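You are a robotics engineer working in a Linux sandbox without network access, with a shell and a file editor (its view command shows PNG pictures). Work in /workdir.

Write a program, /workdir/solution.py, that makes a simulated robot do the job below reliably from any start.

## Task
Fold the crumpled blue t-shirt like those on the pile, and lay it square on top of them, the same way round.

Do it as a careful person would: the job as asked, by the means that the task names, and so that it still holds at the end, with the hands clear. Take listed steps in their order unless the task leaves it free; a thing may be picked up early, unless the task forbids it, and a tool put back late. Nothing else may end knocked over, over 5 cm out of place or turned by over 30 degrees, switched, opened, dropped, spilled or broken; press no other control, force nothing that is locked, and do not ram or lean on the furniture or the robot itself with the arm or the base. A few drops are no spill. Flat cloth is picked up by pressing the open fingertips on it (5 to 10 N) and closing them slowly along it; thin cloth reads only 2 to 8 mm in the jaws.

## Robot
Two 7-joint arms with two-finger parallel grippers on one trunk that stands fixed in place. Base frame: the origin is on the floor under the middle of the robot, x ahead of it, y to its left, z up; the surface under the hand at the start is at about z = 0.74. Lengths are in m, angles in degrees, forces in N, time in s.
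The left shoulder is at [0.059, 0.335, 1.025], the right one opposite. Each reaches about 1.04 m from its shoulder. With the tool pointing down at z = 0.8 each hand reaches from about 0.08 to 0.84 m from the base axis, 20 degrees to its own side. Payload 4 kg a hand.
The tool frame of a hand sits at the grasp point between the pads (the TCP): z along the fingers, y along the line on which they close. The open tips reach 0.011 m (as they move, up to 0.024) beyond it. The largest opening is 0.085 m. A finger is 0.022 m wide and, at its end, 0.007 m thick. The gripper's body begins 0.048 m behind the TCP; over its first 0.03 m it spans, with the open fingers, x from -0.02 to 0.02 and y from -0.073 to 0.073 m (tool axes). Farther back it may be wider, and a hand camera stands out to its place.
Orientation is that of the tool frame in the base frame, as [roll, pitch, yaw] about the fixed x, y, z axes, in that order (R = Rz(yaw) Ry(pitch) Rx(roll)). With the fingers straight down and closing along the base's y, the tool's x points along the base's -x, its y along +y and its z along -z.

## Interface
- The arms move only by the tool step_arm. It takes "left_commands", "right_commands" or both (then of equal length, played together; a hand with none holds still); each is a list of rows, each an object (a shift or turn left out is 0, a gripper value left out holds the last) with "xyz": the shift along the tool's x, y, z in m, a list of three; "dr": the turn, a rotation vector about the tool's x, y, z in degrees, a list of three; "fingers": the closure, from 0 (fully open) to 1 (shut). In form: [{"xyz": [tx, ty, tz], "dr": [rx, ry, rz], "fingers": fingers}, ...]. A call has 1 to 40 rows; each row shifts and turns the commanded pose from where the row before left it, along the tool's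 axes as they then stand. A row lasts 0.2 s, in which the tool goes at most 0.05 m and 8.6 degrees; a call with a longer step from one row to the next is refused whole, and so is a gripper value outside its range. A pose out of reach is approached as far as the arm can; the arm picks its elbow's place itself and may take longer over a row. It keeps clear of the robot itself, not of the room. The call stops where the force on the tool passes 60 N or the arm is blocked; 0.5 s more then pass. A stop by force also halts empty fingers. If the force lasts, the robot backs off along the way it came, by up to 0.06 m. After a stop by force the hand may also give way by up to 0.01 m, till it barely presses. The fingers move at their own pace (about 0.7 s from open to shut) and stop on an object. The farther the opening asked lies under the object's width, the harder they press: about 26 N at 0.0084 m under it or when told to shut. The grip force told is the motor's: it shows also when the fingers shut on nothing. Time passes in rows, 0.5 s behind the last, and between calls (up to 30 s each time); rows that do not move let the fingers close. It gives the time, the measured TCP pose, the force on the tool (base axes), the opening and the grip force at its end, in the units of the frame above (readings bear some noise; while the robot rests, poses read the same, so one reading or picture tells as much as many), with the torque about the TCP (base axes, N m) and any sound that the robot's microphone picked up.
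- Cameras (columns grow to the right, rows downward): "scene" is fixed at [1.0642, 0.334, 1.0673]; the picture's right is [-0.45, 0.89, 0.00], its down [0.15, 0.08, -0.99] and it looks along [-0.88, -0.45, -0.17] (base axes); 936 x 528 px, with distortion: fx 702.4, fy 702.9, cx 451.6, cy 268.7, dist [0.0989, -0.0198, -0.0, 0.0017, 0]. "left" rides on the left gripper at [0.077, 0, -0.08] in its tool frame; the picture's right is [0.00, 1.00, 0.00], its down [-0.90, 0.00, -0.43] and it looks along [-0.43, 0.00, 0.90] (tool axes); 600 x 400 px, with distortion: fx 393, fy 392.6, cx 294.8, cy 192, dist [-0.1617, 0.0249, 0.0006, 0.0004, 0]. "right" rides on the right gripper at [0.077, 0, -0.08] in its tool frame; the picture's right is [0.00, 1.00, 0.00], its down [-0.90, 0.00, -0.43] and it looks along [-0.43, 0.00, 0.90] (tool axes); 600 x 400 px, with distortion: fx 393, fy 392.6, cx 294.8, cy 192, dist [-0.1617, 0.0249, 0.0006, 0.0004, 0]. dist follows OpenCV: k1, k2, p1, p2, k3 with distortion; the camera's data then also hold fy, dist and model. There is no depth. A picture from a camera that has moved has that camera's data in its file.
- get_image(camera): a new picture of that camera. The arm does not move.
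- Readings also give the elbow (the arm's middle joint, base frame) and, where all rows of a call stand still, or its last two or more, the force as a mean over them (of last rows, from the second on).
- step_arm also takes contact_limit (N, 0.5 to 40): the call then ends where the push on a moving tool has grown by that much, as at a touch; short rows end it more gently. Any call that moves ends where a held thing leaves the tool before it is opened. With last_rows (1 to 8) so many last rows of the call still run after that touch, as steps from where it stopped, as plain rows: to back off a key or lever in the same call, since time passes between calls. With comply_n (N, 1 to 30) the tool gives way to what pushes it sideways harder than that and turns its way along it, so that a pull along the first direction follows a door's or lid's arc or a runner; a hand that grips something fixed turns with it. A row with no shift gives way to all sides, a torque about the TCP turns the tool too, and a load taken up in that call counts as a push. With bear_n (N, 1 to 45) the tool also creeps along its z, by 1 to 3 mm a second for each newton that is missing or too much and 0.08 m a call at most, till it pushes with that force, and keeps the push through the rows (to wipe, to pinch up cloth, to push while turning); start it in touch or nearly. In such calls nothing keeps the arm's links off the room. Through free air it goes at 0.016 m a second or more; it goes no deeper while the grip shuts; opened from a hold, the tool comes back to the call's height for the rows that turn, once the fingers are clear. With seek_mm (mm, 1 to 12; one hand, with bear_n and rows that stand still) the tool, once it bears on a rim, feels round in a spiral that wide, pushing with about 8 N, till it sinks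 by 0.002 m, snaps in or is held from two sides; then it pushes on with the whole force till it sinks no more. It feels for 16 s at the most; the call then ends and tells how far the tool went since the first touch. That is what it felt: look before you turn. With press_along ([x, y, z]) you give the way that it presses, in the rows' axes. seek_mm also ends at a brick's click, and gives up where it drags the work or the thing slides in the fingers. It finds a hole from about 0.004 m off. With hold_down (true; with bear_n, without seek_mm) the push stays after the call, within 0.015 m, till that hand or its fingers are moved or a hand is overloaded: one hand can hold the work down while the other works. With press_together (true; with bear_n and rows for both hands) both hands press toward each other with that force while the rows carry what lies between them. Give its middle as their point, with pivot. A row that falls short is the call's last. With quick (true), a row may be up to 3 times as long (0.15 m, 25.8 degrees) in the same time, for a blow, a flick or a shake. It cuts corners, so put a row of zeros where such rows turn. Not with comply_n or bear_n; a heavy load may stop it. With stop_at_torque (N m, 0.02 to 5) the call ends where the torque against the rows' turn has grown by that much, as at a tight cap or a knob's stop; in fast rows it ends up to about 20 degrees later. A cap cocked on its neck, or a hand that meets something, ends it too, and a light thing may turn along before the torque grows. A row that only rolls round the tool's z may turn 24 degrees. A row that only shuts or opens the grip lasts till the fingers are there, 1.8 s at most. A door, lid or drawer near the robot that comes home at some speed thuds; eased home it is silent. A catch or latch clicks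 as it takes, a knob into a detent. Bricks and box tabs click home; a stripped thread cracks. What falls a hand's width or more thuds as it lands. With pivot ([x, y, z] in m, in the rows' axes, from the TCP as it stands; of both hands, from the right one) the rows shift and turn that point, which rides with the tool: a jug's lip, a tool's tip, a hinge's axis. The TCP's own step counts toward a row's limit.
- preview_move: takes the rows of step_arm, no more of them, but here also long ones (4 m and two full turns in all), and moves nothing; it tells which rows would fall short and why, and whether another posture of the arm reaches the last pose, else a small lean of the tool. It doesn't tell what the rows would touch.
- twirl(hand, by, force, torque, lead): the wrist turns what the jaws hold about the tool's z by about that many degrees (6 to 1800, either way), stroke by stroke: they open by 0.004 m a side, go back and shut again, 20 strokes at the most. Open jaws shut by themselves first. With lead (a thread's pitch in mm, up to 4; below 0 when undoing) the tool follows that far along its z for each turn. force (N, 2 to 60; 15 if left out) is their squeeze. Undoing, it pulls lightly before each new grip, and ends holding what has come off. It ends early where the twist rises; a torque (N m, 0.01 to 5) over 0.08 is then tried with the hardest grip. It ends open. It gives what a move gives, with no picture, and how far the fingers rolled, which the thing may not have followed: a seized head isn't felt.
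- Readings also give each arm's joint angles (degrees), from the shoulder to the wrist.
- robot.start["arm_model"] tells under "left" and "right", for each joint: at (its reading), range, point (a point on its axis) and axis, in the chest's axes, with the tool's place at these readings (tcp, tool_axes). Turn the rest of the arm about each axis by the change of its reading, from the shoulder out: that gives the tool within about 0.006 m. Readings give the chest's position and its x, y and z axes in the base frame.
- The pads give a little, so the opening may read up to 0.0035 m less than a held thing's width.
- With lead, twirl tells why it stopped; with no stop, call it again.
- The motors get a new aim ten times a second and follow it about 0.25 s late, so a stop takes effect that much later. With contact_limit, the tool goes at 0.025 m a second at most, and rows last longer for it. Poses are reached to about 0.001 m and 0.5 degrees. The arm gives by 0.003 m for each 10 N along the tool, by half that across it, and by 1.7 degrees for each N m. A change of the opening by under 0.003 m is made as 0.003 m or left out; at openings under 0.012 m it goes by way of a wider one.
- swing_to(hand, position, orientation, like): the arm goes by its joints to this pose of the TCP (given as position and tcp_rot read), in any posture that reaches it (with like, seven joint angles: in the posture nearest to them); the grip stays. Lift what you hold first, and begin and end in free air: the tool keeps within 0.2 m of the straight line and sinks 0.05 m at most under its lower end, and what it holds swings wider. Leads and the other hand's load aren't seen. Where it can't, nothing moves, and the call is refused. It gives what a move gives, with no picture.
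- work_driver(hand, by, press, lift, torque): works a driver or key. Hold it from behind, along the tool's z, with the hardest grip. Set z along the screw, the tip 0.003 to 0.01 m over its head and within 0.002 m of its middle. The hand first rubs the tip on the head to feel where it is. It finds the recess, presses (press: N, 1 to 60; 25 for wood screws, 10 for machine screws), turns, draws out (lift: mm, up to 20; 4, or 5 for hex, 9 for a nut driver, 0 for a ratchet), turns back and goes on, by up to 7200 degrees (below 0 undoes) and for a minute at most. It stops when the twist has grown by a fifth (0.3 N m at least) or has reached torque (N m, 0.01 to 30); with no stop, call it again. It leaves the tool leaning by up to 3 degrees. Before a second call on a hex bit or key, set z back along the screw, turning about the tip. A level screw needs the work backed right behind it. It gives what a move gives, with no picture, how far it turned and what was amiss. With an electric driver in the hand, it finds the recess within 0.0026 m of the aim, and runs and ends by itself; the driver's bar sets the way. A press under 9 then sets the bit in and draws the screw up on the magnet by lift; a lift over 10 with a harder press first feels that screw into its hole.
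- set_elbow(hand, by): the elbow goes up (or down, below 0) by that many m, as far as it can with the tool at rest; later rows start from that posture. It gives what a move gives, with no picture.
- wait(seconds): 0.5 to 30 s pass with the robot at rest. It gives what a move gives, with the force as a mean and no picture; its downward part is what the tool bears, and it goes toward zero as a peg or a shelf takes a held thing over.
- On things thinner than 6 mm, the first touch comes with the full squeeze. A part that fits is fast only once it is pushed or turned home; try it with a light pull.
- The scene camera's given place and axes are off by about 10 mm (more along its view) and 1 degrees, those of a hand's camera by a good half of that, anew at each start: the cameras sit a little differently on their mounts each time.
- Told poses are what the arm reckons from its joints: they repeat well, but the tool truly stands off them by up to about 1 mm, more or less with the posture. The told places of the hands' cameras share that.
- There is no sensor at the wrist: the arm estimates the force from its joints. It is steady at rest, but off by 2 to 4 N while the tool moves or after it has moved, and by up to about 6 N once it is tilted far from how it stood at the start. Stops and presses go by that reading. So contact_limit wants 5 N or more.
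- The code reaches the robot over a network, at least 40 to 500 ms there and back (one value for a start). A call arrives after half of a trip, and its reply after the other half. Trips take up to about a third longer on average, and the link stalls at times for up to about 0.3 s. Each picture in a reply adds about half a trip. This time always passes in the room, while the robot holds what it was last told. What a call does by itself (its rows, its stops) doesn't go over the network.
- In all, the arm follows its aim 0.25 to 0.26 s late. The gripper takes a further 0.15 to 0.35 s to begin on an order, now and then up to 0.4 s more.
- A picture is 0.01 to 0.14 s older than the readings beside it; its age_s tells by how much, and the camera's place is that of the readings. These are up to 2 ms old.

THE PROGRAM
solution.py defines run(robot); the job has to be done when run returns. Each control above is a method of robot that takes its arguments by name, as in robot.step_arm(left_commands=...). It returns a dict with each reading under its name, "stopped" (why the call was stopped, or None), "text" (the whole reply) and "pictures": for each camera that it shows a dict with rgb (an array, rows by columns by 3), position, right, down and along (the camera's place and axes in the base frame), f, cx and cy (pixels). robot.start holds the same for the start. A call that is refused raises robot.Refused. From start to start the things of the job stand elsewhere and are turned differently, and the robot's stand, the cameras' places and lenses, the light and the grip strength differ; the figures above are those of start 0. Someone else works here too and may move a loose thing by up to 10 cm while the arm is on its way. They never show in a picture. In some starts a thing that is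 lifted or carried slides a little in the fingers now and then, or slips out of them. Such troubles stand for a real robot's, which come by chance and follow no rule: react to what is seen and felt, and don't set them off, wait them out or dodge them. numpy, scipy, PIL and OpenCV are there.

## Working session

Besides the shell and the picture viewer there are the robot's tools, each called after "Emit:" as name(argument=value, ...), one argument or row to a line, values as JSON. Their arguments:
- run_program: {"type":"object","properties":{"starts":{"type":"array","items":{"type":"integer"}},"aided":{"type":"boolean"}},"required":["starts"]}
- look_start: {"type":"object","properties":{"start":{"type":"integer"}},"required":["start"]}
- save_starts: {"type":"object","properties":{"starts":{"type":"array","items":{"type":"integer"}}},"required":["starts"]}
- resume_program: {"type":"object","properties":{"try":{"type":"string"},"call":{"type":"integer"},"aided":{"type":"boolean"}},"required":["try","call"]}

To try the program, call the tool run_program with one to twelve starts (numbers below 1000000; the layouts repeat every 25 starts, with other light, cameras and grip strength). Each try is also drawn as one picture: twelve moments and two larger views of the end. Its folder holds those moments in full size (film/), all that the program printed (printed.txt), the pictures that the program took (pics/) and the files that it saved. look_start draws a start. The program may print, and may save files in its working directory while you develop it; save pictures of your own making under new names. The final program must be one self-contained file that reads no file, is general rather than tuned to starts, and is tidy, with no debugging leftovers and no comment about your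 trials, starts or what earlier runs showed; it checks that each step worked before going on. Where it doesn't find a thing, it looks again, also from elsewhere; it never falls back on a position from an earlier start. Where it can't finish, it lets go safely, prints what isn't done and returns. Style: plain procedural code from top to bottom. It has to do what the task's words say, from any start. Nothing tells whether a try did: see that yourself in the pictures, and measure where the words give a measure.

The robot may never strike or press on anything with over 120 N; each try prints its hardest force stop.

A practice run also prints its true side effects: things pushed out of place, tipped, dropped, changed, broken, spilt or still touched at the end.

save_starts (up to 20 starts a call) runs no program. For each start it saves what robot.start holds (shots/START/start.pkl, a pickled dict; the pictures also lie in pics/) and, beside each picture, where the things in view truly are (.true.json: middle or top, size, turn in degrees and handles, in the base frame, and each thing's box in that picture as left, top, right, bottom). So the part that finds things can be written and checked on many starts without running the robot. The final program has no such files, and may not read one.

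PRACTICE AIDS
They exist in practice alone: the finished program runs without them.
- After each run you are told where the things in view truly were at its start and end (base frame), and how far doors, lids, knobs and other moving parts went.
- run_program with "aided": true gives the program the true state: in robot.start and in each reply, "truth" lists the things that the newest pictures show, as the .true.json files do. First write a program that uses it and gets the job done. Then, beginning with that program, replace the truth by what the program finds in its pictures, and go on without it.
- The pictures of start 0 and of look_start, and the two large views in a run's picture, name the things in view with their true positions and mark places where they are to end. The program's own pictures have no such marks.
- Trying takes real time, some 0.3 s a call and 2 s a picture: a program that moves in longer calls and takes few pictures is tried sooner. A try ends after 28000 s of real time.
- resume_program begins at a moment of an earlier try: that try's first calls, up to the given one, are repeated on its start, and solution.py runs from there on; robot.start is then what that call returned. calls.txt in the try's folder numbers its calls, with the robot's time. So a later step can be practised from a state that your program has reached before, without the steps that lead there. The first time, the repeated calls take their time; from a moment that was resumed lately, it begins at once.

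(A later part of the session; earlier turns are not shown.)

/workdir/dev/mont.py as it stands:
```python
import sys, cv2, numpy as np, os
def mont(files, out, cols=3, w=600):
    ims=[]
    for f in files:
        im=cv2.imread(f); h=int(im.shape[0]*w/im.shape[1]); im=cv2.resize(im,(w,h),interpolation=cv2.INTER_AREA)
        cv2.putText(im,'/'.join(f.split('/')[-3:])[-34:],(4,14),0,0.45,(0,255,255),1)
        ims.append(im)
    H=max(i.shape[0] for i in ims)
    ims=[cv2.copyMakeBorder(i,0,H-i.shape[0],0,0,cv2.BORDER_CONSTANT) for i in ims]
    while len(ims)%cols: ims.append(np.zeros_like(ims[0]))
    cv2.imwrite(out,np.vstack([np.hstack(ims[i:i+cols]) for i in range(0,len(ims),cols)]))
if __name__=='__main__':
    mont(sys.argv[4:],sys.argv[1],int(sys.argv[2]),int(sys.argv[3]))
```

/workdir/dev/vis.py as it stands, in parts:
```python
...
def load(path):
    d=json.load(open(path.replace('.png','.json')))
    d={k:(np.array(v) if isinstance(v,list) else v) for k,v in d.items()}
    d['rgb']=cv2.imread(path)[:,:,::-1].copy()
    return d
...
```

```bash
cd /workdir && cat dev/e7.py && cat dev/wrap.py && cat dev/e4.py && cat dev/lg.sh && cat dev/sh2.py
```

```text
def run(robot):
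    note(robot.start)
    v = number() - 13
    pile = S["pile"] = [0.539, -0.44]
    xf = S["xf"] = pile[0] - 0.24
    yc = S["yc"] = pile[1] + 0.54
    o = np.array([0.299, 0.091]); t = np.array([1.0, 0.0166]); s = np.array([-t[1], t[0]])
    def at(a, b): return o + t * a + s * b
    SG = (("left", 1), ("right", -1))
    e = {1: 0.137, -1: 0.1475}; Th = 0.681
    L = 0.372
    pinch(robot, {h: (at(Th - 0.02, sg * (e[sg] - 0.02)), 0) for h, sg in SG}, toward=at(0.3, 0))
    carry_over(robot, {h: at(2 * L - Th + 0.02 + 0.07, sg * (e[sg] - 0.025)) for h, sg in SG}, arch=0.4, top=0.025)
    release(robot, HANDS)
    out = look(robot, "half", 0.755)
    T, Sd = (out - o) @ t, (out - o) @ s
    Tf = np.percentile(T[(np.abs(Sd) < 0.11) & (T > 0.25)], 50)
    e = {sg: (sg * Sd)[np.abs(T - Tf + 0.04) < 0.015].max() for sg in (1, -1)}
    print("half", Tf, e)
    inset, depth, opening, press = [(0.055, 0.03, 0.2, 12), (0.03, 0.02, 0.2, 12), (0.03, 0.015, 0.4, 10)][v]
    pinch(robot, {h: (at(Tf - depth, sg * (e[sg] - inset)), sg * 90) for h, sg in SG}, opening=opening, press=press, toward=at(0.2, 0))
    st = {h: stance(h) for h in HANDS}
    sep = st["left"][1] - st["right"][1]
    def both(pts):
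        return {h: [[x, y + sg * sep / 2, z, st[h][3]] for x, y, z in pts] for h, sg in SG}
    y0 = (st["left"][1] + st["right"][1]) / 2; x0 = st["left"][0]
    far = pile[0] + 0.186
    if v < 2:
        travel(robot, both([(x0 - 0.03, y0, 0.86), (x0 - 0.25, y0, 1.08), (x0 - 0.25, y0, 1.2), (far, pile[1], 1.21)]), step=0.04)
        shot(robot, "scene")
        travel(robot, both([(far + 0.02, pile[1], 0.80 + 0.39), (far - 0.04, pile[1], 0.80 + 0.34), (far - 0.2, pile[1], 0.80 + 0.18), (far - 0.32, pile[1], 0.80 + 0.07), (far - 0.35, pile[1], 0.80 + 0.04)]), step=0.025)
        release(robot, HANDS)
        S["yc"] = pile[1] + 0.15
        look(robot, "end", 0.81)
    else:
        travel(robot, both([(x0 + 0.03, y0, 0.79), (0.93, y0, 0.79)]), step=0.03)
        shot(robot, "scene")
        travel(robot, both([(0.90, y0, 0.84), (0.80, y0, 0.87), (0.55, y0, 0.87)]), step=0.03)
        shot(robot, "scene")
        travel(robot, both([(0.35, y0, 0.85), (0.22, y0, 0.82), (0.22, y0, 0.79)]), step=0.03)
        release(robot, HANDS)
        S["xf"] = 0.2
        look(robot, "rolled", 0.755)

_run = run
def run(robot):
    import sys, traceback
    out = sys.stdout
    sys.stdout = open("log.txt", "w", buffering=1)
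    try:
        _run(robot)
    except Exception as e:
        traceback.print_exc(file=sys.stdout)
        out.write("EXC %r\n" % (e,))
    sys.stdout = out

def look(robot, tag, z=0.745):
    xf, yc = S["xf"], S["yc"]
    travel(robot, {h: [stance(h) * [1, 1, 0, 1, 1, 1] + [0, 0, max(stance(h)[2], 0.95), 0, 0, 0], [xf + 0.24, yc + s * 0.15, 1.36, 0, 30]] for h, s in (("left", 1), ("right", -1))}, fingers={"left": 0, "right": 0})
    pics = [shot(robot, h) for h in HANDS]
    im = plan_view(pics, z)
    cv2.imwrite("o_%03d_%s.png" % (S["n"], tag), im[:, :, ::-1])
    m = cloth_mask(im) & (GY > S["pile"][1] + 0.18) & (GX < xf + 0.76)
    S["mask"] = m
    S["c"] = np.array(S["truth"]["own_corners"])
    return outline(m) if m.any() else None

def inside(p, d=0.02, r=0.05):
    near = S["mask"] & (np.hypot(GX - p[0], GY - p[1]) < r)
    if not near.any():
        return p[:2]
    v = np.array([GX[near].mean(), GY[near].mean()]) - p[:2]
    return p[:2] + d * v / np.linalg.norm(v)

def spread(robot, most):
    a, b = stance("left"), stance("right")
    d = (a - b) * [1, 1, 0, 0, 0, 0]; n = np.linalg.norm(d); d /= n
    if most > n + 0.005:
        r = travel(robot, {"left": [a + d * (most - n) / 2], "right": [b - d * (most - n) / 2]}, contact_limit=6)
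    a, b = stance("left"), stance("right")
    sep = np.linalg.norm((a - b)[:2])
    print("spread", n, sep)
    return sep - 0.02

def lay(robot, most, x0, x1, hang, slide=0.0):
    yc = S["yc"]
    a, b = stance("left"), stance("right")
    sep = np.linalg.norm((a - b)[:2]) - 0.01
    def both(pts):
        return {h: [[x, yc + s * sep / 2, z, 0] for x, z in pts] for h, s in (("left", 1), ("right", -1))}
    top = TABLE + hang + 0.05
    while max(within_reach(h, full(w[0]))[1] for h, w in both([(x0, top)]).items()) > 0.001:
        x0 += 0.01 * np.sign(0.6 - x0)
    print("lay from", x0)
    w = both([((a[0] + b[0] + 2 * x0) / 4, top - 0.1), (x0, top)])
    w["left"].insert(0, a + [0, 0, 0.15, 0, 0, 0]); w["right"].insert(0, b + [0, 0, 0.15, 0, 0, 0])
    travel(robot, w)
    sep = spread(robot, most)
    shot(robot, "scene")
    way = np.sign(x1 - x0)
    travel(robot, both([(x0 + way * 0.06, TABLE + hang - 0.03), (x0 + (x1 - x0) * 0.5, TABLE + hang * 0.48), (x1 - way * 0.05, TABLE + 0.07), (x1, TABLE + 0.035)]), step=0.04)
    release(robot, HANDS)

def shoulders(c, reach=0.19):
    neck = np.array(S["truth"]["neck"][:2])
    i = np.argmin(np.linalg.norm(c - neck, axis=1))
    c = np.roll(c, -i, axis=0)
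    d = np.linalg.norm(c - neck, axis=1)
    a, b = c[np.argmax(d > reach)], c[::-1][np.argmax(d[::-1] > reach)]
    a, b = inside(a), inside(b)
    return (a, b) if a[1] > b[1] else (b, a)

def fold(robot, hand, p, q, yaw=0, arch=0.3, top=0.752, **kw):
    pinch(robot, {hand: (p, yaw)}, **kw)
    st = stance(hand); d = np.r_[q - p, 0, 0, 0, 0]; n = np.linalg.norm(d)
    up = np.array([0, 0, 1.0, 0, 0, 0])
    travel(robot, {hand: [st + d * k + up * (arch * n * np.sin(np.pi * k) ** 0.8 + k * (top - 0.742)) for k in (0.1, 0.3, 0.5, 0.7, 0.9, 0.999)]}, step=0.03)
    release(robot, [hand])

def run(robot):
    note(robot.start)
    S["model"] = robot.start["arm_model"]; S["chest"] = np.array(robot.start["chest position"])
    v = (variant() // 25) % 12
    pile = S["pile"] = max((t for t in robot.start["truth"] if t["name"].startswith("folded")), key=lambda t: t["centre"][2])["centre"]
    xf = S["xf"] = pile[0] - 0.24
    yc = S["yc"] = pile[1] + 0.54
    PIN = dict(opening=[0.4, 0.6, 0.7][v % 3], closing=[1, 3][v // 3 % 2])
    print("variant", v, PIN)
    c = np.array(S["truth"]["own_corners"]); mid = np.array(S["truth"]["centre"][:2])
    swing(robot, "left", [0.42, yc + 0.15, 1.05])
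    swing(robot, "right", [0.42, yc - 0.5, 1.1])
    def inward(p, m, d=0.015):
        return p[:2] + d * (m - p[:2]) / np.linalg.norm(m - p[:2])
    pinch(robot, {"left": (inward(c[3], mid), -20)}, opening=0.4, closing=PIN["closing"])
    travel(robot, {"left": [stance("left") + [0.03, 0.03, 0.25, 0, 0, 0], [xf + 0.2, yc - 0.21, 1.53, -40], [xf + 0.2, yc - 0.16, 1.5, -40], [xf + 0.2, yc + 0.29, 1.15, -20, 20]]})
    travel(robot, {"right": [[xf + 0.15, yc - 0.21, 1.1, 20, 25]]})
    shot(robot, "right")
    c = np.array(S["truth"]["own_corners"])
    pinch(robot, {"right": (inward(c[1], c[3, :2]), 10)}, opening=0.4, closing=PIN["closing"])
    lay(robot, 0.76, xf + 0.55, xf + 0.06, 0.45)
    out = look(robot, "first")
    c = S["c"]
    if abs(c[0, 0] - c[1, 0]) < 0.15 and min(c[:2, 0]) > xf + 0.3:
        a, b = (0, 1) if c[0, 1] > c[1, 1] else (1, 0)
        pinch(robot, {"left": (inside(c[a], 0.025), 0), "right": (inside(c[b], 0.025), 0)}, **PIN)
        lay(robot, 0.47, xf, xf + 0.66, 0.64)
        out = look(robot, "hem")
    a, b = shoulders(out)
    pinch(robot, {"left": (a, 0), "right": (b, 0)}, **PIN)
    lay(robot, 0.40, xf + 0.66, xf + 0.03, 0.60)
    out = look(robot, "shoulder")
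    # frame of the body
    c = S["c"]; neck = np.array(S["truth"]["neck"][:2]); hem = c[:2, :2].mean(0)
    t = (hem - neck) / np.linalg.norm(hem - neck); s = np.array([-t[1], t[0]])
    T, Sd = (out - neck) @ t, (out - neck) @ s
    print("body", neck, hem, T.min(), T.max(), Sd.min(), Sd.max())
    half = 0.135
    arch = [0.3, 0.45][v // 6]
    for hand, sg in (("left", 1), ("right", -1)):
        k = np.argmax(np.where(T < 0.3, sg * Sd, -1))
        p = inside(out[k]); w = (p - neck) @ s * sg
        fold(robot, hand, p, p - sg * s * 2 * (w - half), arch=arch, top=0.76, **PIN)
        p = inside(max(c[:2], key=lambda a: sg * a[1]), 0.025); w = (p - neck) @ s * sg
        fold(robot, hand, p, p - sg * s * 2 * (w - half), arch=arch, **PIN)
        out2 = look(robot, "side_" + hand)
    T, Sd = (out2 - neck) @ t, (out2 - neck) @ s
    print("strip", T.min(), T.max(), Sd.min(), Sd.max())
    grabs = [inside(out2[np.argmax(sg * Sd - T)], 0.03) for sg in (1, -1)]
    pinch(robot, {"left": (grabs[0], 0), "right": (grabs[1], 0)}, top=0.755, **PIN)
    st = {h: stance(h) for h in HANDS}
    g = ((grabs[0] + grabs[1]) / 2 - neck) @ t - T.min()
    uf = [0.30, 0.22, 0.10][v % 3]
    length = 0.372 - g
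    xs = xf + uf
    pts = [(st["left"][0] + 0.02, 0.85), (xs - 0.06, TABLE + length - 0.02), (xs + 0.05, TABLE + length - 0.03), (xs + 0.55 * length, TABLE + 0.65 * length), (xs + length - 0.03, TABLE + 0.1), (xs + length, TABLE + 0.045)]
    travel(robot, {h: [[x, st[h][1], z, 0] for x, z in pts] for h in HANDS}, step=0.03)
    release(robot, HANDS)
    out = look(robot, "folded", 0.755)
    lo, hi = np.percentile(out, [4, 96], axis=0)
    print("package", lo, hi, hi - lo)
    off = [0.16, 0.09, 0.0][v % 3]
    ctr = (lo + hi) / 2
    p = np.array([ctr[0] - off, lo[1] + 0.02])
    pinch(robot, {"right": (p, 0)}, top=0.76, **PIN)
    q = p + np.array(pile[:2]) - ctr
    st = stance("right")
    high = [0.845, 0.90][v // 6]
    first = p + (q - p) * 0.1
    travel(robot, {"right": [[*first, high, 0], [*(q + (p - q) * 0.12), high, 0], [*q, 0.832, 0]]}, step=0.025)
    release(robot, ["right"])
    S["yc"] = pile[1] + 0.3
    look(robot, "end", 0.81)
#!/bin/bash
sed -e 's/ q\[[^]]*\]//g; s/ real=[0-9.]*//; s/ None err {[^}]*}//; s/ \[\]$//; s/\(shot [a-z]*\) .*/\1/; s/; the commanded pose.*got err {[^}]*}//; s/\["stopped.*//' "$1/log.txt" | cut -c1-220
import sys,glob,os,cv2,numpy as np
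# usage: sh2.py scale cols tags(comma or all) runs...
sc=float(sys.argv[1]); cols=int(sys.argv[2]); tags=sys.argv[3].split(',')
rows=[]
for run in sys.argv[4:]:
    ims=[]
    for f in sorted(glob.glob(run+'/o_*.png')):
        tag=os.path.basename(f)[6:-4]
        if tags!=['all'] and tag not in tags: continue
        im=cv2.imread(f)
        y0,y1=(0.6,-0.4) if tag!='end' else (0.3,-0.7)
        im=im[int((1.2-1.1)/.002):int((1.2-0.22)/.002), int((1.25-y0)/.002):int((1.25-y0)/.002)+500]
        im=cv2.resize(im,None,fx=sc,fy=sc,interpolation=cv2.INTER_AREA)
        cv2.putText(im,run.split('start')[-1]+' '+os.path.basename(f)[2:-4],(3,12),0,0.42,(0,255,255),1); ims.append(im)
    if not ims: continue
    ims=(ims+[np.zeros_like(ims[0])]*cols)[:cols]
    rows.append(np.hstack(ims))
cv2.imwrite('/workdir/dev/m.png',np.vstack(rows))
```

```bash
cd /workdir && cat dev/lib1.py dev/com.py dev/e7.py dev/wrap.py > solution.py && python3 -c "import ast;ast.parse(open('solution.py').read())" && ls runs/012_start75 && sed -n 45,60p runs/012_start75/calls.txt | cut -c1-200
```

```text
calls.txt
film
film.png
log.txt
o_003_flat.png
o_016_sleeves.png
o_029_strip.png
o_036_half.png
o_047_end.png
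pics
printed.txt
solution.py
45 145.2 s step_arm
46 148.2 s step_arm
47 151.8 s step_arm
48 155.3 s step_arm
49 157.3 s step_arm
50 159.4 s step_arm
51 161.7 s step_arm
52 165.2 s step_arm
53 165.3 s get_image
54 165.4 s get_image
55 169.5 s step_arm
56 173.3 s step_arm
57 179.1 s step_arm
58 181.6 s step_arm
59 184.8 s step_arm
60 184.9 s get_image
```

View /workdir/start0/pics/000_scene.png

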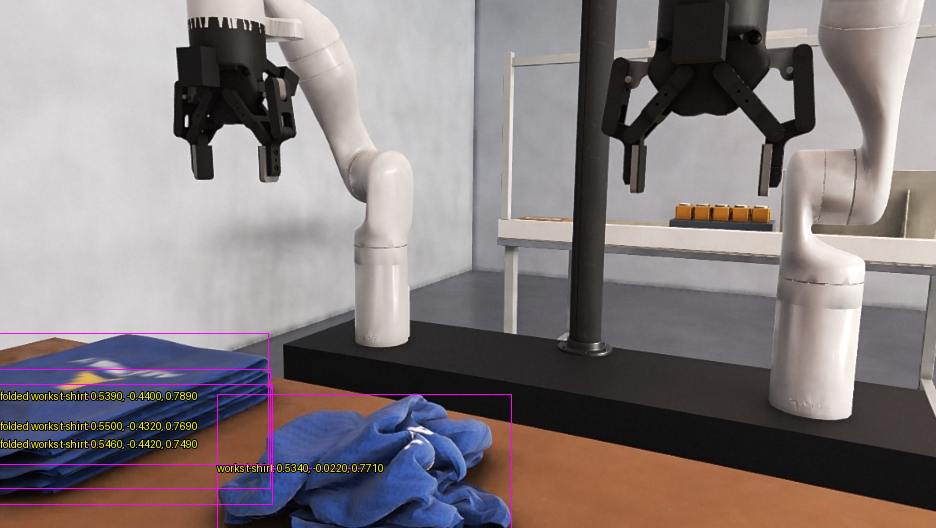

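Emit:
resume_program(
  try="012_start75",
  call=52,
  aided=true,
)

```text
start 75: the program ran to its end; ended at 215 s after 16 calls; force stops 0; side effects: none; picture: runs/013_start75/film.png
truly, at the start (base frame, m): works t-shirt middle [0.534, -0.022, 0.771], its own corners (two of the hem, then the upper outer ends) [[0.459, -0.029, 0.742], [0.496, -0.126, 0.741], [0.623, -0.007, 0.741], [0.364, -0.054, 0.741]], the middle of its top edge [0.544, 0.011, 0.742], 16% lying open; folded works t-shirt middle [0.539, -0.44, 0.789], turned -90.0 degrees; folded works t-shirt middle [0.55, -0.432, 0.769], turned -89.0 degrees
truly, at the end (base frame, m): works t-shirt middle [0.498, -0.441, 0.812], its own corners (two of the hem, then the upper outer ends) [[0.64, -0.347, 0.806], [0.619, -0.55, 0.806], [0.584, -0.506, 0.814], [0.582, -0.416, 0.816]], the middle of its top edge [0.674, -0.434, 0.805], 28% lying open
```

Emit:
resume_program(
  try="012_start75",
  call=52,
  aided=true,
)

```text
start 75: the program ran to its end; ended at 216 s after 16 calls; force stops 0; side effects: none; picture: runs/014_start75/film.png
truly, at the start (base frame, m): works t-shirt middle [0.534, -0.022, 0.771], its own corners (two of the hem, then the upper outer ends) [[0.459, -0.029, 0.742], [0.496, -0.126, 0.741], [0.623, -0.007, 0.741], [0.364, -0.054, 0.741]], the middle of its top edge [0.544, 0.011, 0.742], 16% lying open; folded works t-shirt middle [0.539, -0.44, 0.789], turned -90.0 degrees; folded works t-shirt middle [0.55, -0.432, 0.769], turned -89.0 degrees
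truly, at the end (base frame, m): works t-shirt middle [0.518, -0.442, 0.813], its own corners (two of the hem, then the upper outer ends) [[0.657, -0.344, 0.801], [0.618, -0.612, 0.826], [0.605, -0.518, 0.811], [0.6, -0.421, 0.818]], the middle of its top edge [0.708, -0.438, 0.801], 30% lying open
```

Emit:
resume_program(
  try="012_start75",
  call=52,
  aided=true,
)

```text
start 75: the program ran to its end; ended at 208 s after 18 calls; force stops 0; side effects: none; picture: runs/015_start75/film.png
truly, at the start (base frame, m): works t-shirt middle [0.534, -0.022, 0.771], its own corners (two of the hem, then the upper outer ends) [[0.459, -0.029, 0.742], [0.496, -0.126, 0.741], [0.623, -0.007, 0.741], [0.364, -0.054, 0.741]], the middle of its top edge [0.544, 0.011, 0.742], 16% lying open; folded works t-shirt middle [0.539, -0.44, 0.789], turned -90.0 degrees; folded works t-shirt middle [0.55, -0.432, 0.769], turned -89.0 degrees
truly, at the end (base frame, m): works t-shirt middle [0.353, 0.09, 0.736], its own corners (two of the hem, then the upper outer ends) [[0.487, 0.151, 0.747], [0.456, -0.024, 0.766], [0.407, 0.022, 0.762], [0.422, 0.105, 0.749]], the middle of its top edge [0.522, 0.077, 0.742], 23% lying open
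```

```bash
cd /workdir && python3 dev/sh2.py 0.9 2 all runs/013_start75 runs/014_start75 runs/015_start75 && for r in 013 014 015; do echo $r; dev/lg.sh runs/${r}_start75; done
```

```text
013
#1 play 16 t=169.8 dt=4.6 l p[0.9454, 0.2234, 0.7732] F[-1.4, 1.0, -1.1] w0.0428 r p[0.9456, -0.0307, 0.7682] F[-1.9, -2.8, 1.0] w0.0428
#2 play 7 t=173.0 dt=3.2 l p[0.9459, 0.2185, 0.7693] F[-3.4, -1.3, 11.5] w0.0052 r p[0.9466, -0.028, 0.7667] F[-3.2, -1.1, 7.4] w0.0028
#3 play 23 t=178.3 dt=5.3 l p[0.4345, 0.2111, 0.7902] F[0.6, -2.5, 0.5] w0.0052 r p[0.4374, -0.0365, 0.7875] F[0.6, 3.1, 5.0] w0.0028
#4 play 4 t=181.2 dt=2.9 l p[0.4339, 0.2119, 0.85] F[-3.2, 0.1, -0.5] w0.0340 r p[0.4379, -0.0363, 0.8482] F[-2.9, -0.6, 0.4] w0.0340
#5 play 12 t=185.0 dt=3.8 l p[0.5389, 0.2485, 1.3604] F[-2.3, 0.0, -0.1] w0.0853 r p[0.5383, -0.0502, 1.3606] F[-1.1, -1.1, 1.4] w0.0848
#6 shot left
#7 shot right
half 0.3522157999999999 {1: np.float64(0.13610299999999997), -1: np.float64(0.15046140000000005)}
#8 play 14 t=189.8 dt=4.8 l p[0.6207, 0.1774, 0.7713] F[-0.7, -0.8, 0.0] w0.0685 r p[0.6236, 0.0024, 0.7718] F[-0.5, 0.0, 0.6] w0.0680
#9 play 7 t=195.1 dt=5.3 l p[0.6218, 0.176, 0.772] F[-4.0, 0.2, 12.5] w0.0092 r p[0.6232, 0.0068, 0.7723] F[-4.1, 2.2, 12.6] w0.0084
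#10 play 30 t=202.1 dt=7.0 l p[0.7245, -0.354, 1.1991] F[-0.6, 1.2, -2.5] w0.0069 r p[0.7282, -0.5257, 1.2039] F[-1.3, 0.0, 1.3] w0.0071
#11 shot scene
#12 play 22 t=207.2 dt=5.1 l p[0.3773, -0.358, 0.8433] F[0.7, 1.5, 2.9] w0.0076 r p[0.374, -0.5249, 0.8419] F[0.2, 1.2, 1.6] w0.0076
#13 play 4 t=209.9 dt=2.7 l p[0.3768, -0.3572, 0.9009] F[-2.8, -1.6, 0.0] w0.0344 r p[0.3739, -0.5246, 0.9005] F[-0.7, 0.2, -0.4] w0.0344
#14 play 15 t=214.5 dt=4.6 l p[0.5376, -0.1426, 1.3608] F[-2.3, 0.9, 0.4] w0.0853 r p[0.5381, -0.4415, 1.3607] F[-2.1, -0.8, 1.5] w0.0853
#15 shot left
#16 shot right
014
#1 play 16 t=169.8 dt=4.6 l p[0.9454, 0.2234, 0.7732] F[-1.4, 1.0, -1.1] w0.0428 r p[0.9456, -0.0307, 0.7682] F[-1.9, -2.8, 1.0] w0.0428
#2 play 7 t=176.6 dt=6.8 l p[0.9458, 0.2192, 0.7694] F[-2.4, -0.2, 8.0] w0.0064 r p[0.9462, -0.028, 0.7668] F[-4.7, -0.3, 7.6] w0.0032
#3 play 23 t=181.8 dt=5.2 l p[0.4338, 0.2096, 0.7891] F[-0.5, -3.2, 2.1] w0.0052 r p[0.4386, -0.0374, 0.7882] F[-0.1, 2.5, 3.2] w0.0032
#4 play 4 t=184.6 dt=2.8 l p[0.4344, 0.2103, 0.8493] F[-1.4, -0.3, -0.9] w0.0344 r p[0.4381, -0.0378, 0.8494] F[-1.9, -1.6, 1.9] w0.0340
#5 play 12 t=187.7 dt=3.1 l p[0.538, 0.2513, 1.3597] F[-0.5, 0.1, -0.3] w0.0853 r p[0.5393, -0.0504, 1.3603] F[-0.4, 0.0, 1.1] w0.0853
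#6 shot left
#7 shot right
half 0.35453519999999994 {1: np.float64(0.13403659999999998), -1: np.float64(0.15206300000000006)}
#8 play 14 t=192.4 dt=4.7 l p[0.6342, 0.199, 0.7724] F[-1.1, -0.6, 0.8] w0.0685 r p[0.6386, -0.0245, 0.773] F[0.2, 0.5, -0.3] w0.0680
#9 play 7 t=196.5 dt=4.1 l p[0.6359, 0.1982, 0.7721] F[-3.9, 0.1, 12.4] w0.0071 r p[0.6405, -0.0221, 0.7715] F[-2.7, 1.2, 12.9] w0.0092
#10 play 29 t=203.1 dt=6.6 l p[0.7212, -0.3292, 1.2023] F[-2.9, -0.2, -1.6] w0.0060 r p[0.723, -0.5526, 1.2013] F[-1.4, -1.0, 0.9] w0.0076
#11 shot scene
#12 play 22 t=208.3 dt=5.2 l p[0.3799, -0.3311, 0.8397] F[-0.8, -0.1, 2.9] w0.0060 r p[0.3771, -0.5494, 0.84] F[1.2, -1.0, 1.7] w0.0080
#13 play 4 t=211.7 dt=3.4 l p[0.3792, -0.3313, 0.8975] F[-1.4, -0.9, 0.3] w0.0340 r p[0.3772, -0.5491, 0.8971] F[-0.5, -0.7, 0.2] w0.0340
#14 play 15 t=215.5 dt=3.8 l p[0.5381, -0.1407, 1.3604] F[-2.5, 1.6, 0.3] w0.0853 r p[0.5391, -0.4393, 1.3602] F[-2.7, -0.2, 2.0] w0.0853
#15 shot left
#16 shot right
015
#1 play 16 t=169.8 dt=4.6 l p[0.9453, 0.223, 0.7738] F[-1.5, 0.9, -1.0] w0.0428 r p[0.9458, -0.0312, 0.7682] F[-2.0, -3.2, 0.8] w0.0428
#2 play 7 t=172.9 dt=3.1 l p[0.9458, 0.2188, 0.7693] F[-2.8, -1.6, 8.6] w0.0060 r p[0.9469, -0.0279, 0.7668] F[-4.1, -0.5, 7.7] w0.0032
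#3 play 23 t=178.2 dt=5.3 l p[0.4346, 0.2097, 0.7924] F[0.8, -2.7, 1.3] w0.0052 r p[0.4378, -0.0356, 0.7867] F[0.4, 2.8, 4.0] w0.0032
#4 play 4 t=180.9 dt=2.7 l p[0.4341, 0.2099, 0.8519] F[-0.8, 0.2, -0.4] w0.0340 r p[0.4387, -0.0355, 0.8484] F[-1.5, -0.3, 1.2] w0.0340
#5 play 12 t=184.1 dt=3.2 l p[0.5406, 0.2513, 1.3593] F[-1.2, 1.3, -0.8] w0.0853 r p[0.537, -0.0486, 1.3608] F[-2.3, -1.0, 3.4] w0.0853
#6 shot left
#7 shot right
half 0.3556639999999999 {1: np.float64(0.13403659999999998), -1: np.float64(0.15016260000000003)}
#8 play 14 t=188.2 dt=4.1 l p[0.638, 0.2012, 0.7713] F[-0.9, -0.7, 1.2] w0.0512 r p[0.6414, -0.0226, 0.7708] F[-0.8, 1.5, 1.6] w0.0512
#9 play 7 t=191.4 dt=3.2 l p[0.6391, 0.1998, 0.7716] F[-1.4, 1.1, 9.5] w0.0036 r p[0.6407, -0.0208, 0.7719] F[-4.8, -0.8, 10.7] w0.0092
#10 play 10 t=194.2 dt=2.8 l p[0.9285, 0.2009, 0.7846] F[-3.4, 0.9, -0.1] w0.0032 r p[0.9306, -0.0255, 0.7814] F[-1.3, -0.7, 2.1] w0.0069
#11 shot scene
#12 play 15 t=197.8 dt=3.6 l p[0.5502, 0.2, 0.8673] F[-0.7, -0.1, 0.5] w0.0032 r p[0.549, -0.0195, 0.8674] F[0.6, 0.4, -2.5] w0.0069
#13 shot scene
#14 play 13 t=201.3 dt=3.5 l p[0.2196, 0.2, 0.791] F[-0.1, -0.2, -1.1] w0.0032 r p[0.2201, -0.0206, 0.7911] F[0.2, 1.4, -0.6] w0.0069
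#15 play 4 t=204.0 dt=2.7 l p[0.2197, 0.1992, 0.8514] F[-1.6, -2.2, -0.5] w0.0344 r p[0.2205, -0.0209, 0.8515] F[-1.4, 0.4, 0.5] w0.0336
#16 play 15 t=207.6 dt=3.6 l p[0.4371, 0.2492, 1.3612] F[-3.3, 0.1, -1.7] w0.0853 r p[0.439, -0.0477, 1.3593] F[-1.4, 0.5, 2.8] w0.0853
#17 shot left
#18 shot right
```

View /workdir/dev/m.png

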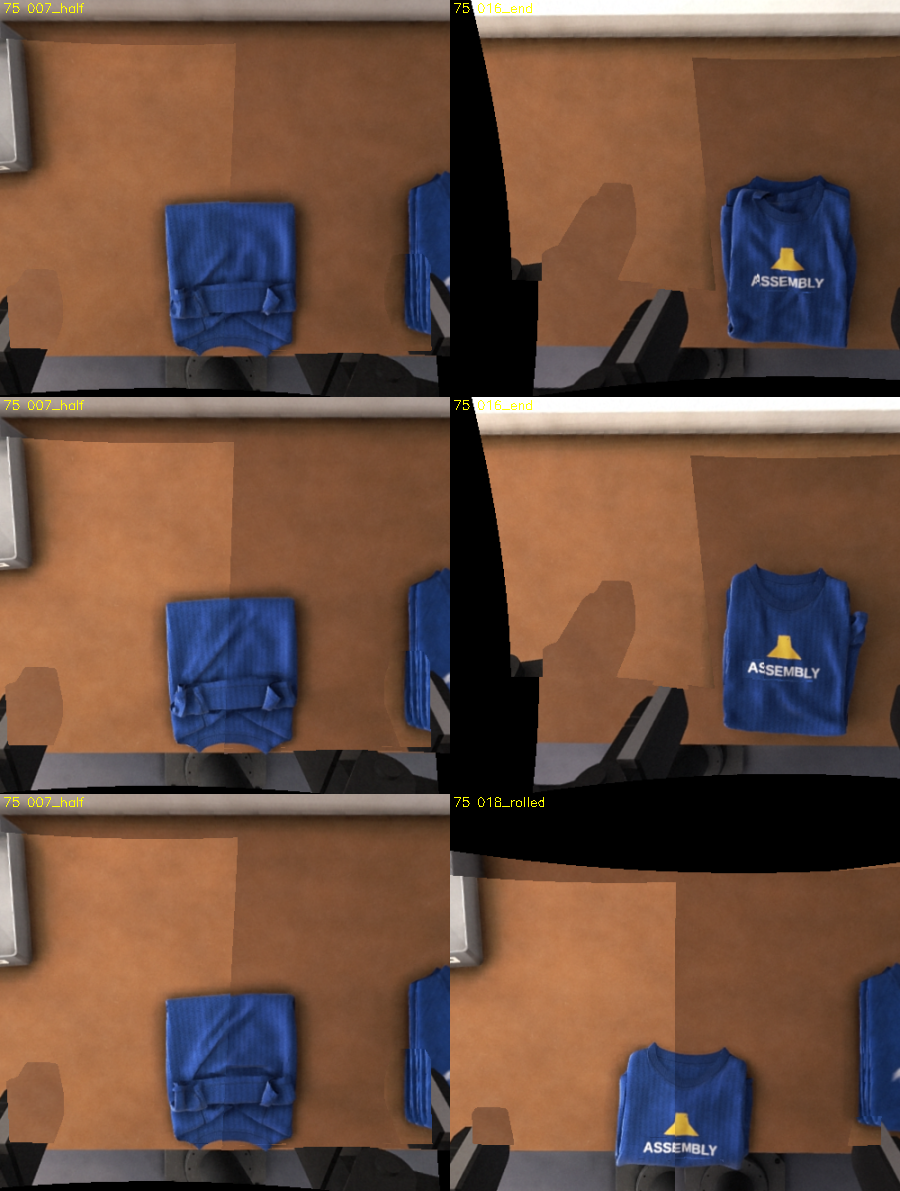

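```bash
cd /workdir && ls runs/014_start75/pics runs/014_start75/film && grep shot runs/014_start75/log.txt | cut -c1-420 && python3 dev/mont.py dev/m.png 2 800 runs/013_start75/pics/*scene.png runs/014_start75/pics/*scene.png runs/015_start75/pics/*scene.png
```

```text
runs/014_start75/film:
00_162s.png
01_177s.png
02_177s.png
03_188s.png
04_188s.png
05_203s.png
06_203s.png
07_203s.png
08_203s.png
09_216s.png
10_216s.png
11_216s.png

runs/014_start75/pics:
084_left.json
084_left.png
085_right.json
085_right.png
090_scene.json
090_scene.png
095_left.json
095_left.png
096_right.json
096_right.png
#6 shot left [[0.451, 0.181, 0.774], [0.44, -0.017, 0.781], [0.433, 0.032, 0.748], [0.418, 0.106, 0.755]] [0.323, 0.09, 0.742] 0.27 0.798 [[0.648, -0.043, 0.756], [0.637, 0.237, 0.765], [0.332, 0.214, 0.762], [0.334, -0.038, 0.749]]
#7 shot right [[0.451, 0.181, 0.774], [0.44, -0.017, 0.781], [0.433, 0.032, 0.748], [0.418, 0.106, 0.755]] [0.323, 0.09, 0.742] 0.27 0.798 [[0.648, -0.043, 0.756], [0.637, 0.237, 0.765], [0.332, 0.214, 0.762], [0.334, -0.038, 0.749]]
#11 shot scene [[0.756, -0.357, 0.894], [0.741, -0.586, 0.892], [0.742, -0.527, 0.949], [0.727, -0.413, 0.963]] [0.794, -0.419, 0.871] 0.08 1.217 [[0.815, -0.338, 0.892], [0.705, -0.334, 1.073], [0.69, -0.57, 0.903], [0.741, -0.586, 0.892]]
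#15 shot left [[0.657, -0.344, 0.801], [0.618, -0.612, 0.826], [0.605, -0.518, 0.811], [0.6, -0.421, 0.818]] [0.708, -0.438, 0.801] 0.3 0.84 [[0.705, -0.317, 0.805], [0.377, -0.3, 0.816], [0.359, -0.569, 0.811], [0.69, -0.568, 0.818]]
#16 shot right [[0.657, -0.344, 0.801], [0.618, -0.612, 0.826], [0.605, -0.518, 0.811], [0.6, -0.421, 0.818]] [0.708, -0.438, 0.801] 0.3 0.84 [[0.705, -0.317, 0.805], [0.377, -0.3, 0.816], [0.359, -0.569, 0.811], [0.69, -0.568, 0.818]]
```

View /workdir/runs/014_start75/film.png

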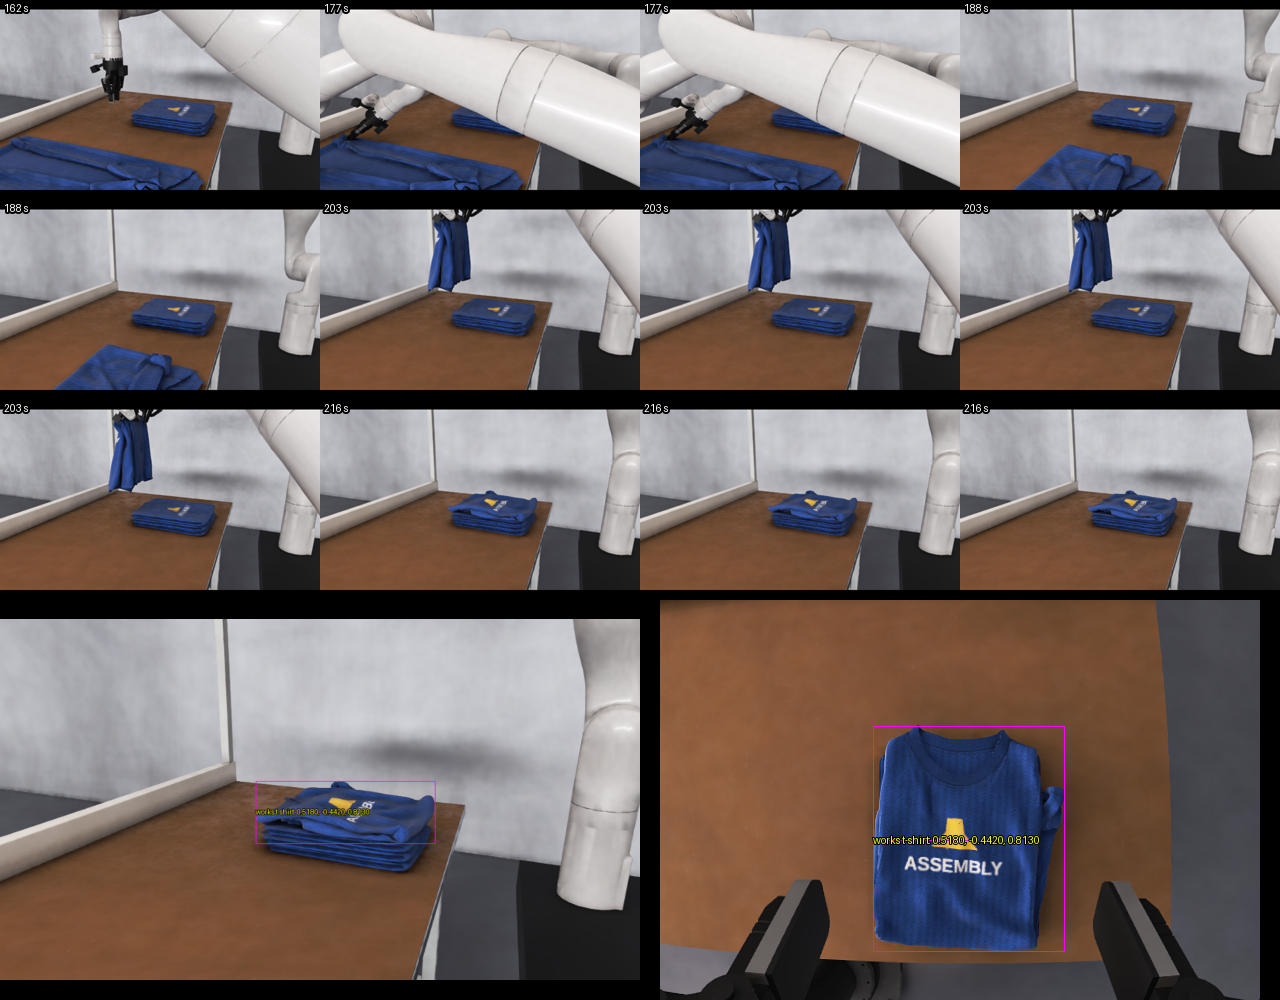

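```bash
cd /workdir && python3 dev/sh2.py 0.5 3 first,hem,shoulder runs/008_start{0,25,50,75,100,125} && cp dev/m.png dev/m1.png && python3 dev/sh2.py 0.5 3 first,hem,shoulder runs/008_start{150,175,200,225,250,275} && python3 -c "
import cv2,numpy as np
a=cv2.imread('dev/m1.png');b=cv2.imread('dev/m.png');cv2.imwrite('dev/m.png',np.hstack([a,b]))"; ls runs/007_start0 runs/006_start9
```

```text
runs/006_start9:
calls.txt
film
film.png
pics
printed.txt
solution.py

runs/007_start0:
calls.txt
film
film.png
log.txt
pics
printed.txt
solution.py
```

View /workdir/dev/m.png

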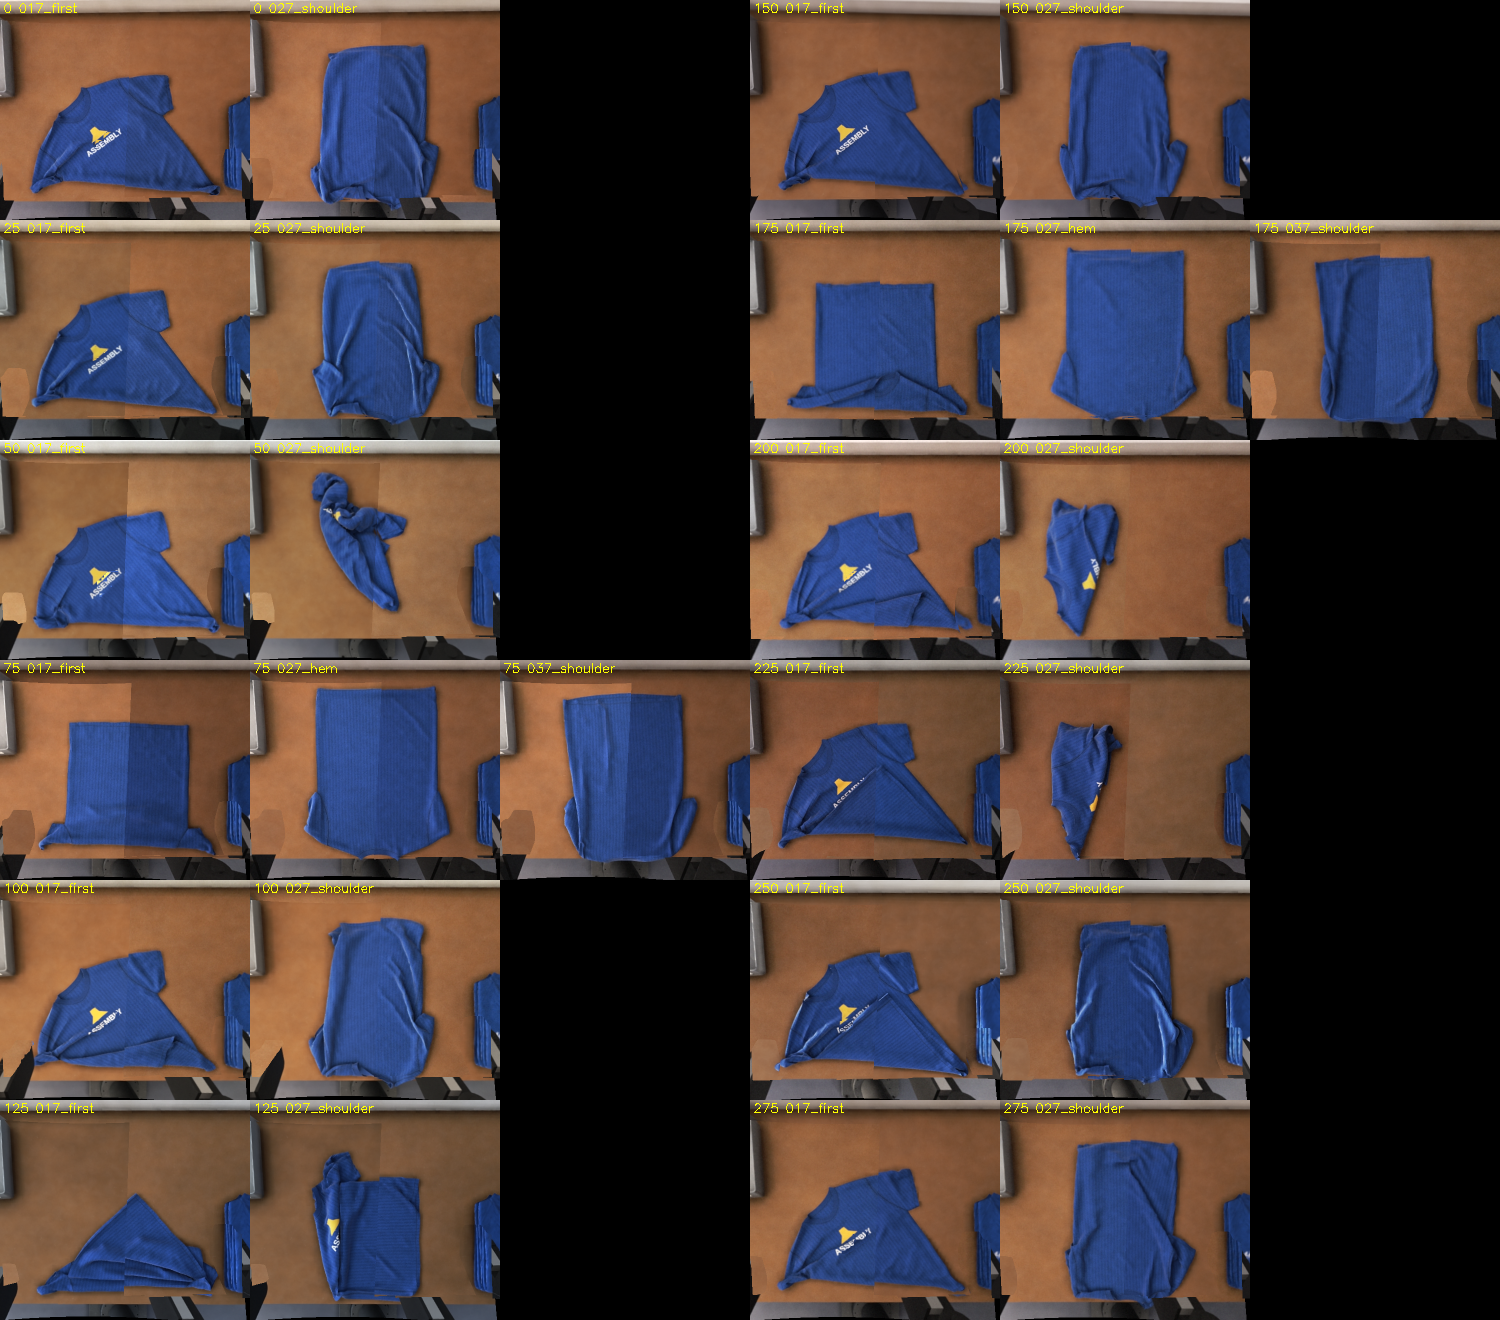

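```bash
cd /workdir && ls runs/008_start75/pics | head -40; cat runs/008_start75/pics/000_left.json; cat dev/vis.py | head -60; python3 - <<'E'
import json,glob
for s in range(0,28):
    f=glob.glob('shots/%d/pics/*scene.true.json'%s)
    t=json.load(open(f[0]))
    t=t if isinstance(t,list) else t.get('things',t)
    print(s,[(x['name'][:6],x['centre'],x.get('turn',x.get('yaw'))) for x in t if 'fold' in x['name']])
E
```

```text
000_left.json
000_left.png
000_right.json
000_right.png
000_scene.json
000_scene.png
011_right.json
011_right.png
018_scene.json
018_scene.png
023_left.json
023_left.png
024_right.json
024_right.png
032_scene.json
032_scene.png
038_left.json
038_left.png
039_right.json
039_right.png
046_scene.json
046_scene.png
051_left.json
051_left.png
052_right.json
052_right.png
065_left.json
065_left.png
066_right.json
066_right.png
079_left.json
079_left.png
080_right.json
080_right.png
088_left.json
088_left.png
089_right.json
089_right.png
096_left.json
096_left.png
{"position": [0.3522, 0.166, 1.1436], "right": [-0.0008, 1.0, -0.0005], "down": [0.901, 0.0009, 0.4338], "along": [0.4338, -0.0001, -0.901], "f": 393.0, "cx": 294.8, "cy": 192.0, "fy": 392.6, "dist": [-0.1617, 0.0249, 0.0006, 0.0004, 0], "model": "radial", "age_s": 0.031}import json, cv2, numpy as np
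def load(path):
    d=json.load(open(path.replace('.png','.json')))
    d={k:(np.array(v) if isinstance(v,list) else v) for k,v in d.items()}
    d['rgb']=cv2.imread(path)[:,:,::-1].copy()
    return d
def project(p,P):
    d=P-p['position']; z=d@p['along']; zz=np.maximum(z,1e-3)
    x=d@p['right']/zz; y=d@p['down']/zz
    k1,k2,p1,p2,k3=p['dist']; r2=x*x+y*y; g=1+k1*r2+k2*r2**2+k3*r2**3
    u=p['f']*(x*g+2*p1*x*y+p2*(r2+2*x*x))+p['cx']; v=p['fy']*(y*g+p1*(r2+2*y*y)+2*p2*x*y)+p['cy']
    h,w=p['rgb'].shape[:2]
    ok=(z>0.02)&(r2<1.6)&(u>=0)&(u<=w-1)&(v>=0)&(v<=h-1)
    return u,v,ok
def ortho(pics,z=0.74,x0=0.0,x1=1.2,y0=-1.0,y1=1.0,res=0.002,grid=True):
    X,Y=np.meshgrid(np.arange(x1,x0,-res),np.arange(y1,y0,-res),indexing='ij')
    P=np.dstack([X,Y,np.full_like(X,z)])
    out=np.zeros(X.shape+(3,),np.uint8); best=np.full(X.shape,9.)
    for p in pics:
        u,v,ok=project(p,P)
        im=cv2.remap(p['rgb'],u.astype('f'),v.astype('f'),cv2.INTER_LINEAR)
        d=P-p['position']; n=np.linalg.norm(d,axis=2); c=n*n/np.abs(d[...,2])
        c=c+2*(im.max(2)<35)+2*((v>270)&((abs(u-90)<95)|(abs(u-490)<95)))
        m=ok&(c<best); out[m]=im[m]; best[m]=c[m]
    if grid:
        for x in np.arange(np.ceil(x0*10)/10,x1,0.1):
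            r=int((x1-x)/res); cv2.line(out,(0,r),(12,r),(255,255,0),1); cv2.putText(out,'%.1f'%x,(14,r+4),0,0.4,(255,255,0),1)
            for y in np.arange(np.ceil(y0*10)/10,y1,0.1):
                cv2.circle(out,(int((y1-y)/res),r),1,(255,255,0),-1)
        for y in np.arange(np.ceil(y0*10)/10,y1,0.1):
            c=int((y1-y)/res); cv2.putText(out,'%.1f'%y,(c-12,12),0,0.4,(255,255,0),1)
    return out
0 [('folded', [0.539, -0.44, 0.789], -90.0), ('folded', [0.55, -0.432, 0.769], -89.0), ('folded', [0.546, -0.442, 0.749], -91.0)]
1 [('folded', [0.489, -0.19, 0.789], -90.0), ('folded', [0.5, -0.182, 0.769], -89.0), ('folded', [0.496, -0.192, 0.749], -91.0)]
2 [('folded', [0.489, -0.39, 0.789], -90.0), ('folded', [0.5, -0.382, 0.769], -89.0), ('folded', [0.496, -0.392, 0.749], -91.0)]
3 [('folded', [0.489, -0.39, 0.789], -90.0), ('folded', [0.5, -0.382, 0.769], -89.0), ('folded', [0.496, -0.392, 0.749], -91.0)]
4 [('folded', [0.539, -0.44, 0.789], -90.0), ('folded', [0.55, -0.432, 0.769], -89.0)]
5 [('folded', [0.589, -0.54, 0.789], -90.0), ('folded', [0.6, -0.532, 0.769], -89.0), ('folded', [0.596, -0.542, 0.749], -91.0)]
6 [('folded', [0.439, -0.34, 0.789], -90.0), ('folded', [0.45, -0.332, 0.769], -89.0), ('folded', [0.446, -0.342, 0.749], -91.0)]
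7 [('folded', [0.539, -0.64, 0.789], -90.0), ('folded', [0.55, -0.632, 0.769], -89.0), ('folded', [0.546, -0.642, 0.749], -91.0)]
8 [('folded', [0.439, -0.34, 0.789], -90.0), ('folded', [0.45, -0.332, 0.769], -89.0), ('folded', [0.446, -0.342, 0.749], -91.0)]
9 [('folded', [0.439, -0.44, 0.789], -90.0), ('folded', [0.45, -0.432, 0.769], -89.0), ('folded', [0.446, -0.442, 0.749], -91.0)]
10 [('folded', [0.439, 0.06, 0.789], -90.0), ('folded', [0.45, 0.068, 0.769], -89.0), ('folded', [0.446, 0.058, 0.749], -91.0)]
11 [('folded', [0.539, -0.44, 0.789], -90.0), ('folded', [0.55, -0.432, 0.769], -89.0)]
12 [('folded', [0.439, -0.54, 0.789], -90.0), ('folded', [0.45, -0.532, 0.769], -89.0), ('folded', [0.446, -0.542, 0.749], -91.0)]
13 [('folded', [0.539, -0.54, 0.789], -90.0), ('folded', [0.55, -0.532, 0.769], -89.0), ('folded', [0.546, -0.542, 0.749], -91.0)]
14 [('folded', [0.489, -0.09, 0.789], -90.0), ('folded', [0.5, -0.082, 0.769], -89.0), ('folded', [0.496, -0.092, 0.749], -91.0)]
15 [('folded', [0.589, -0.69, 0.789], -90.0), ('folded', [0.6, -0.682, 0.769], -89.0), ('folded', [0.596, -0.692, 0.749], -91.0)]
16 [('folded', [0.589, -0.29, 0.789], -90.0), ('folded', [0.6, -0.282, 0.769], -89.0), ('folded', [0.596, -0.292, 0.749], -91.0)]
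17 [('folded', [0.489, -0.29, 0.789], -90.0), ('folded', [0.5, -0.282, 0.769], -89.0), ('folded', [0.496, -0.292, 0.749], -91.0)]
18 [('folded', [0.489, -0.59, 0.789], -90.0), ('folded', [0.5, -0.582, 0.769], -89.0), ('folded', [0.496, -0.592, 0.749], -91.0)]
19 [('folded', [0.589, -0.64, 0.789], -90.0), ('folded', [0.6, -0.632, 0.769], -89.0), ('folded', [0.596, -0.642, 0.749], -91.0)]
20 [('folded', [0.439, -0.74, 0.789], -90.0), ('folded', [0.45, -0.732, 0.769], -89.0), ('folded', [0.446, -0.742, 0.749], -91.0)]
21 [('folded', [0.539, -0.44, 0.789], -90.0), ('folded', [0.55, -0.432, 0.769], -89.0), ('folded', [0.546, -0.442, 0.749], -91.0)]
22 [('folded', [0.439, -0.44, 0.789], -90.0), ('folded', [0.45, -0.432, 0.769], -89.0)]
23 [('folded', [0.439, -0.34, 0.789], -90.0), ('folded', [0.45, -0.332, 0.769], -89.0), ('folded', [0.446, -0.342, 0.749], -91.0)]
24 [('folded', [0.439, -0.34, 0.789], -90.0), ('folded', [0.45, -0.332, 0.769], -89.0), ('folded', [0.446, -0.342, 0.749], -91.0)]
25 [('folded', [0.539, -0.44, 0.789], -90.0), ('folded', [0.55, -0.432, 0.769], -89.0), ('folded', [0.546, -0.442, 0.749], -91.0)]
26 [('folded', [0.489, -0.19, 0.789], -90.0), ('folded', [0.5, -0.182, 0.769], -89.0), ('folded', [0.496, -0.192, 0.749], -91.0)]
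27 [('folded', [0.489, -0.39, 0.789], -90.0), ('folded', [0.5, -0.382, 0.769], -89.0)]
```

```bash
cd /workdir && python3 dev/mont.py dev/m.png 6 300 $(for s in 0 1 2 5 6 7 10 12 14 15 16 20; do echo shots/$s/pics/000_left.png shots/$s/pics/000_right.png; done)
```

```text
(no output)
```

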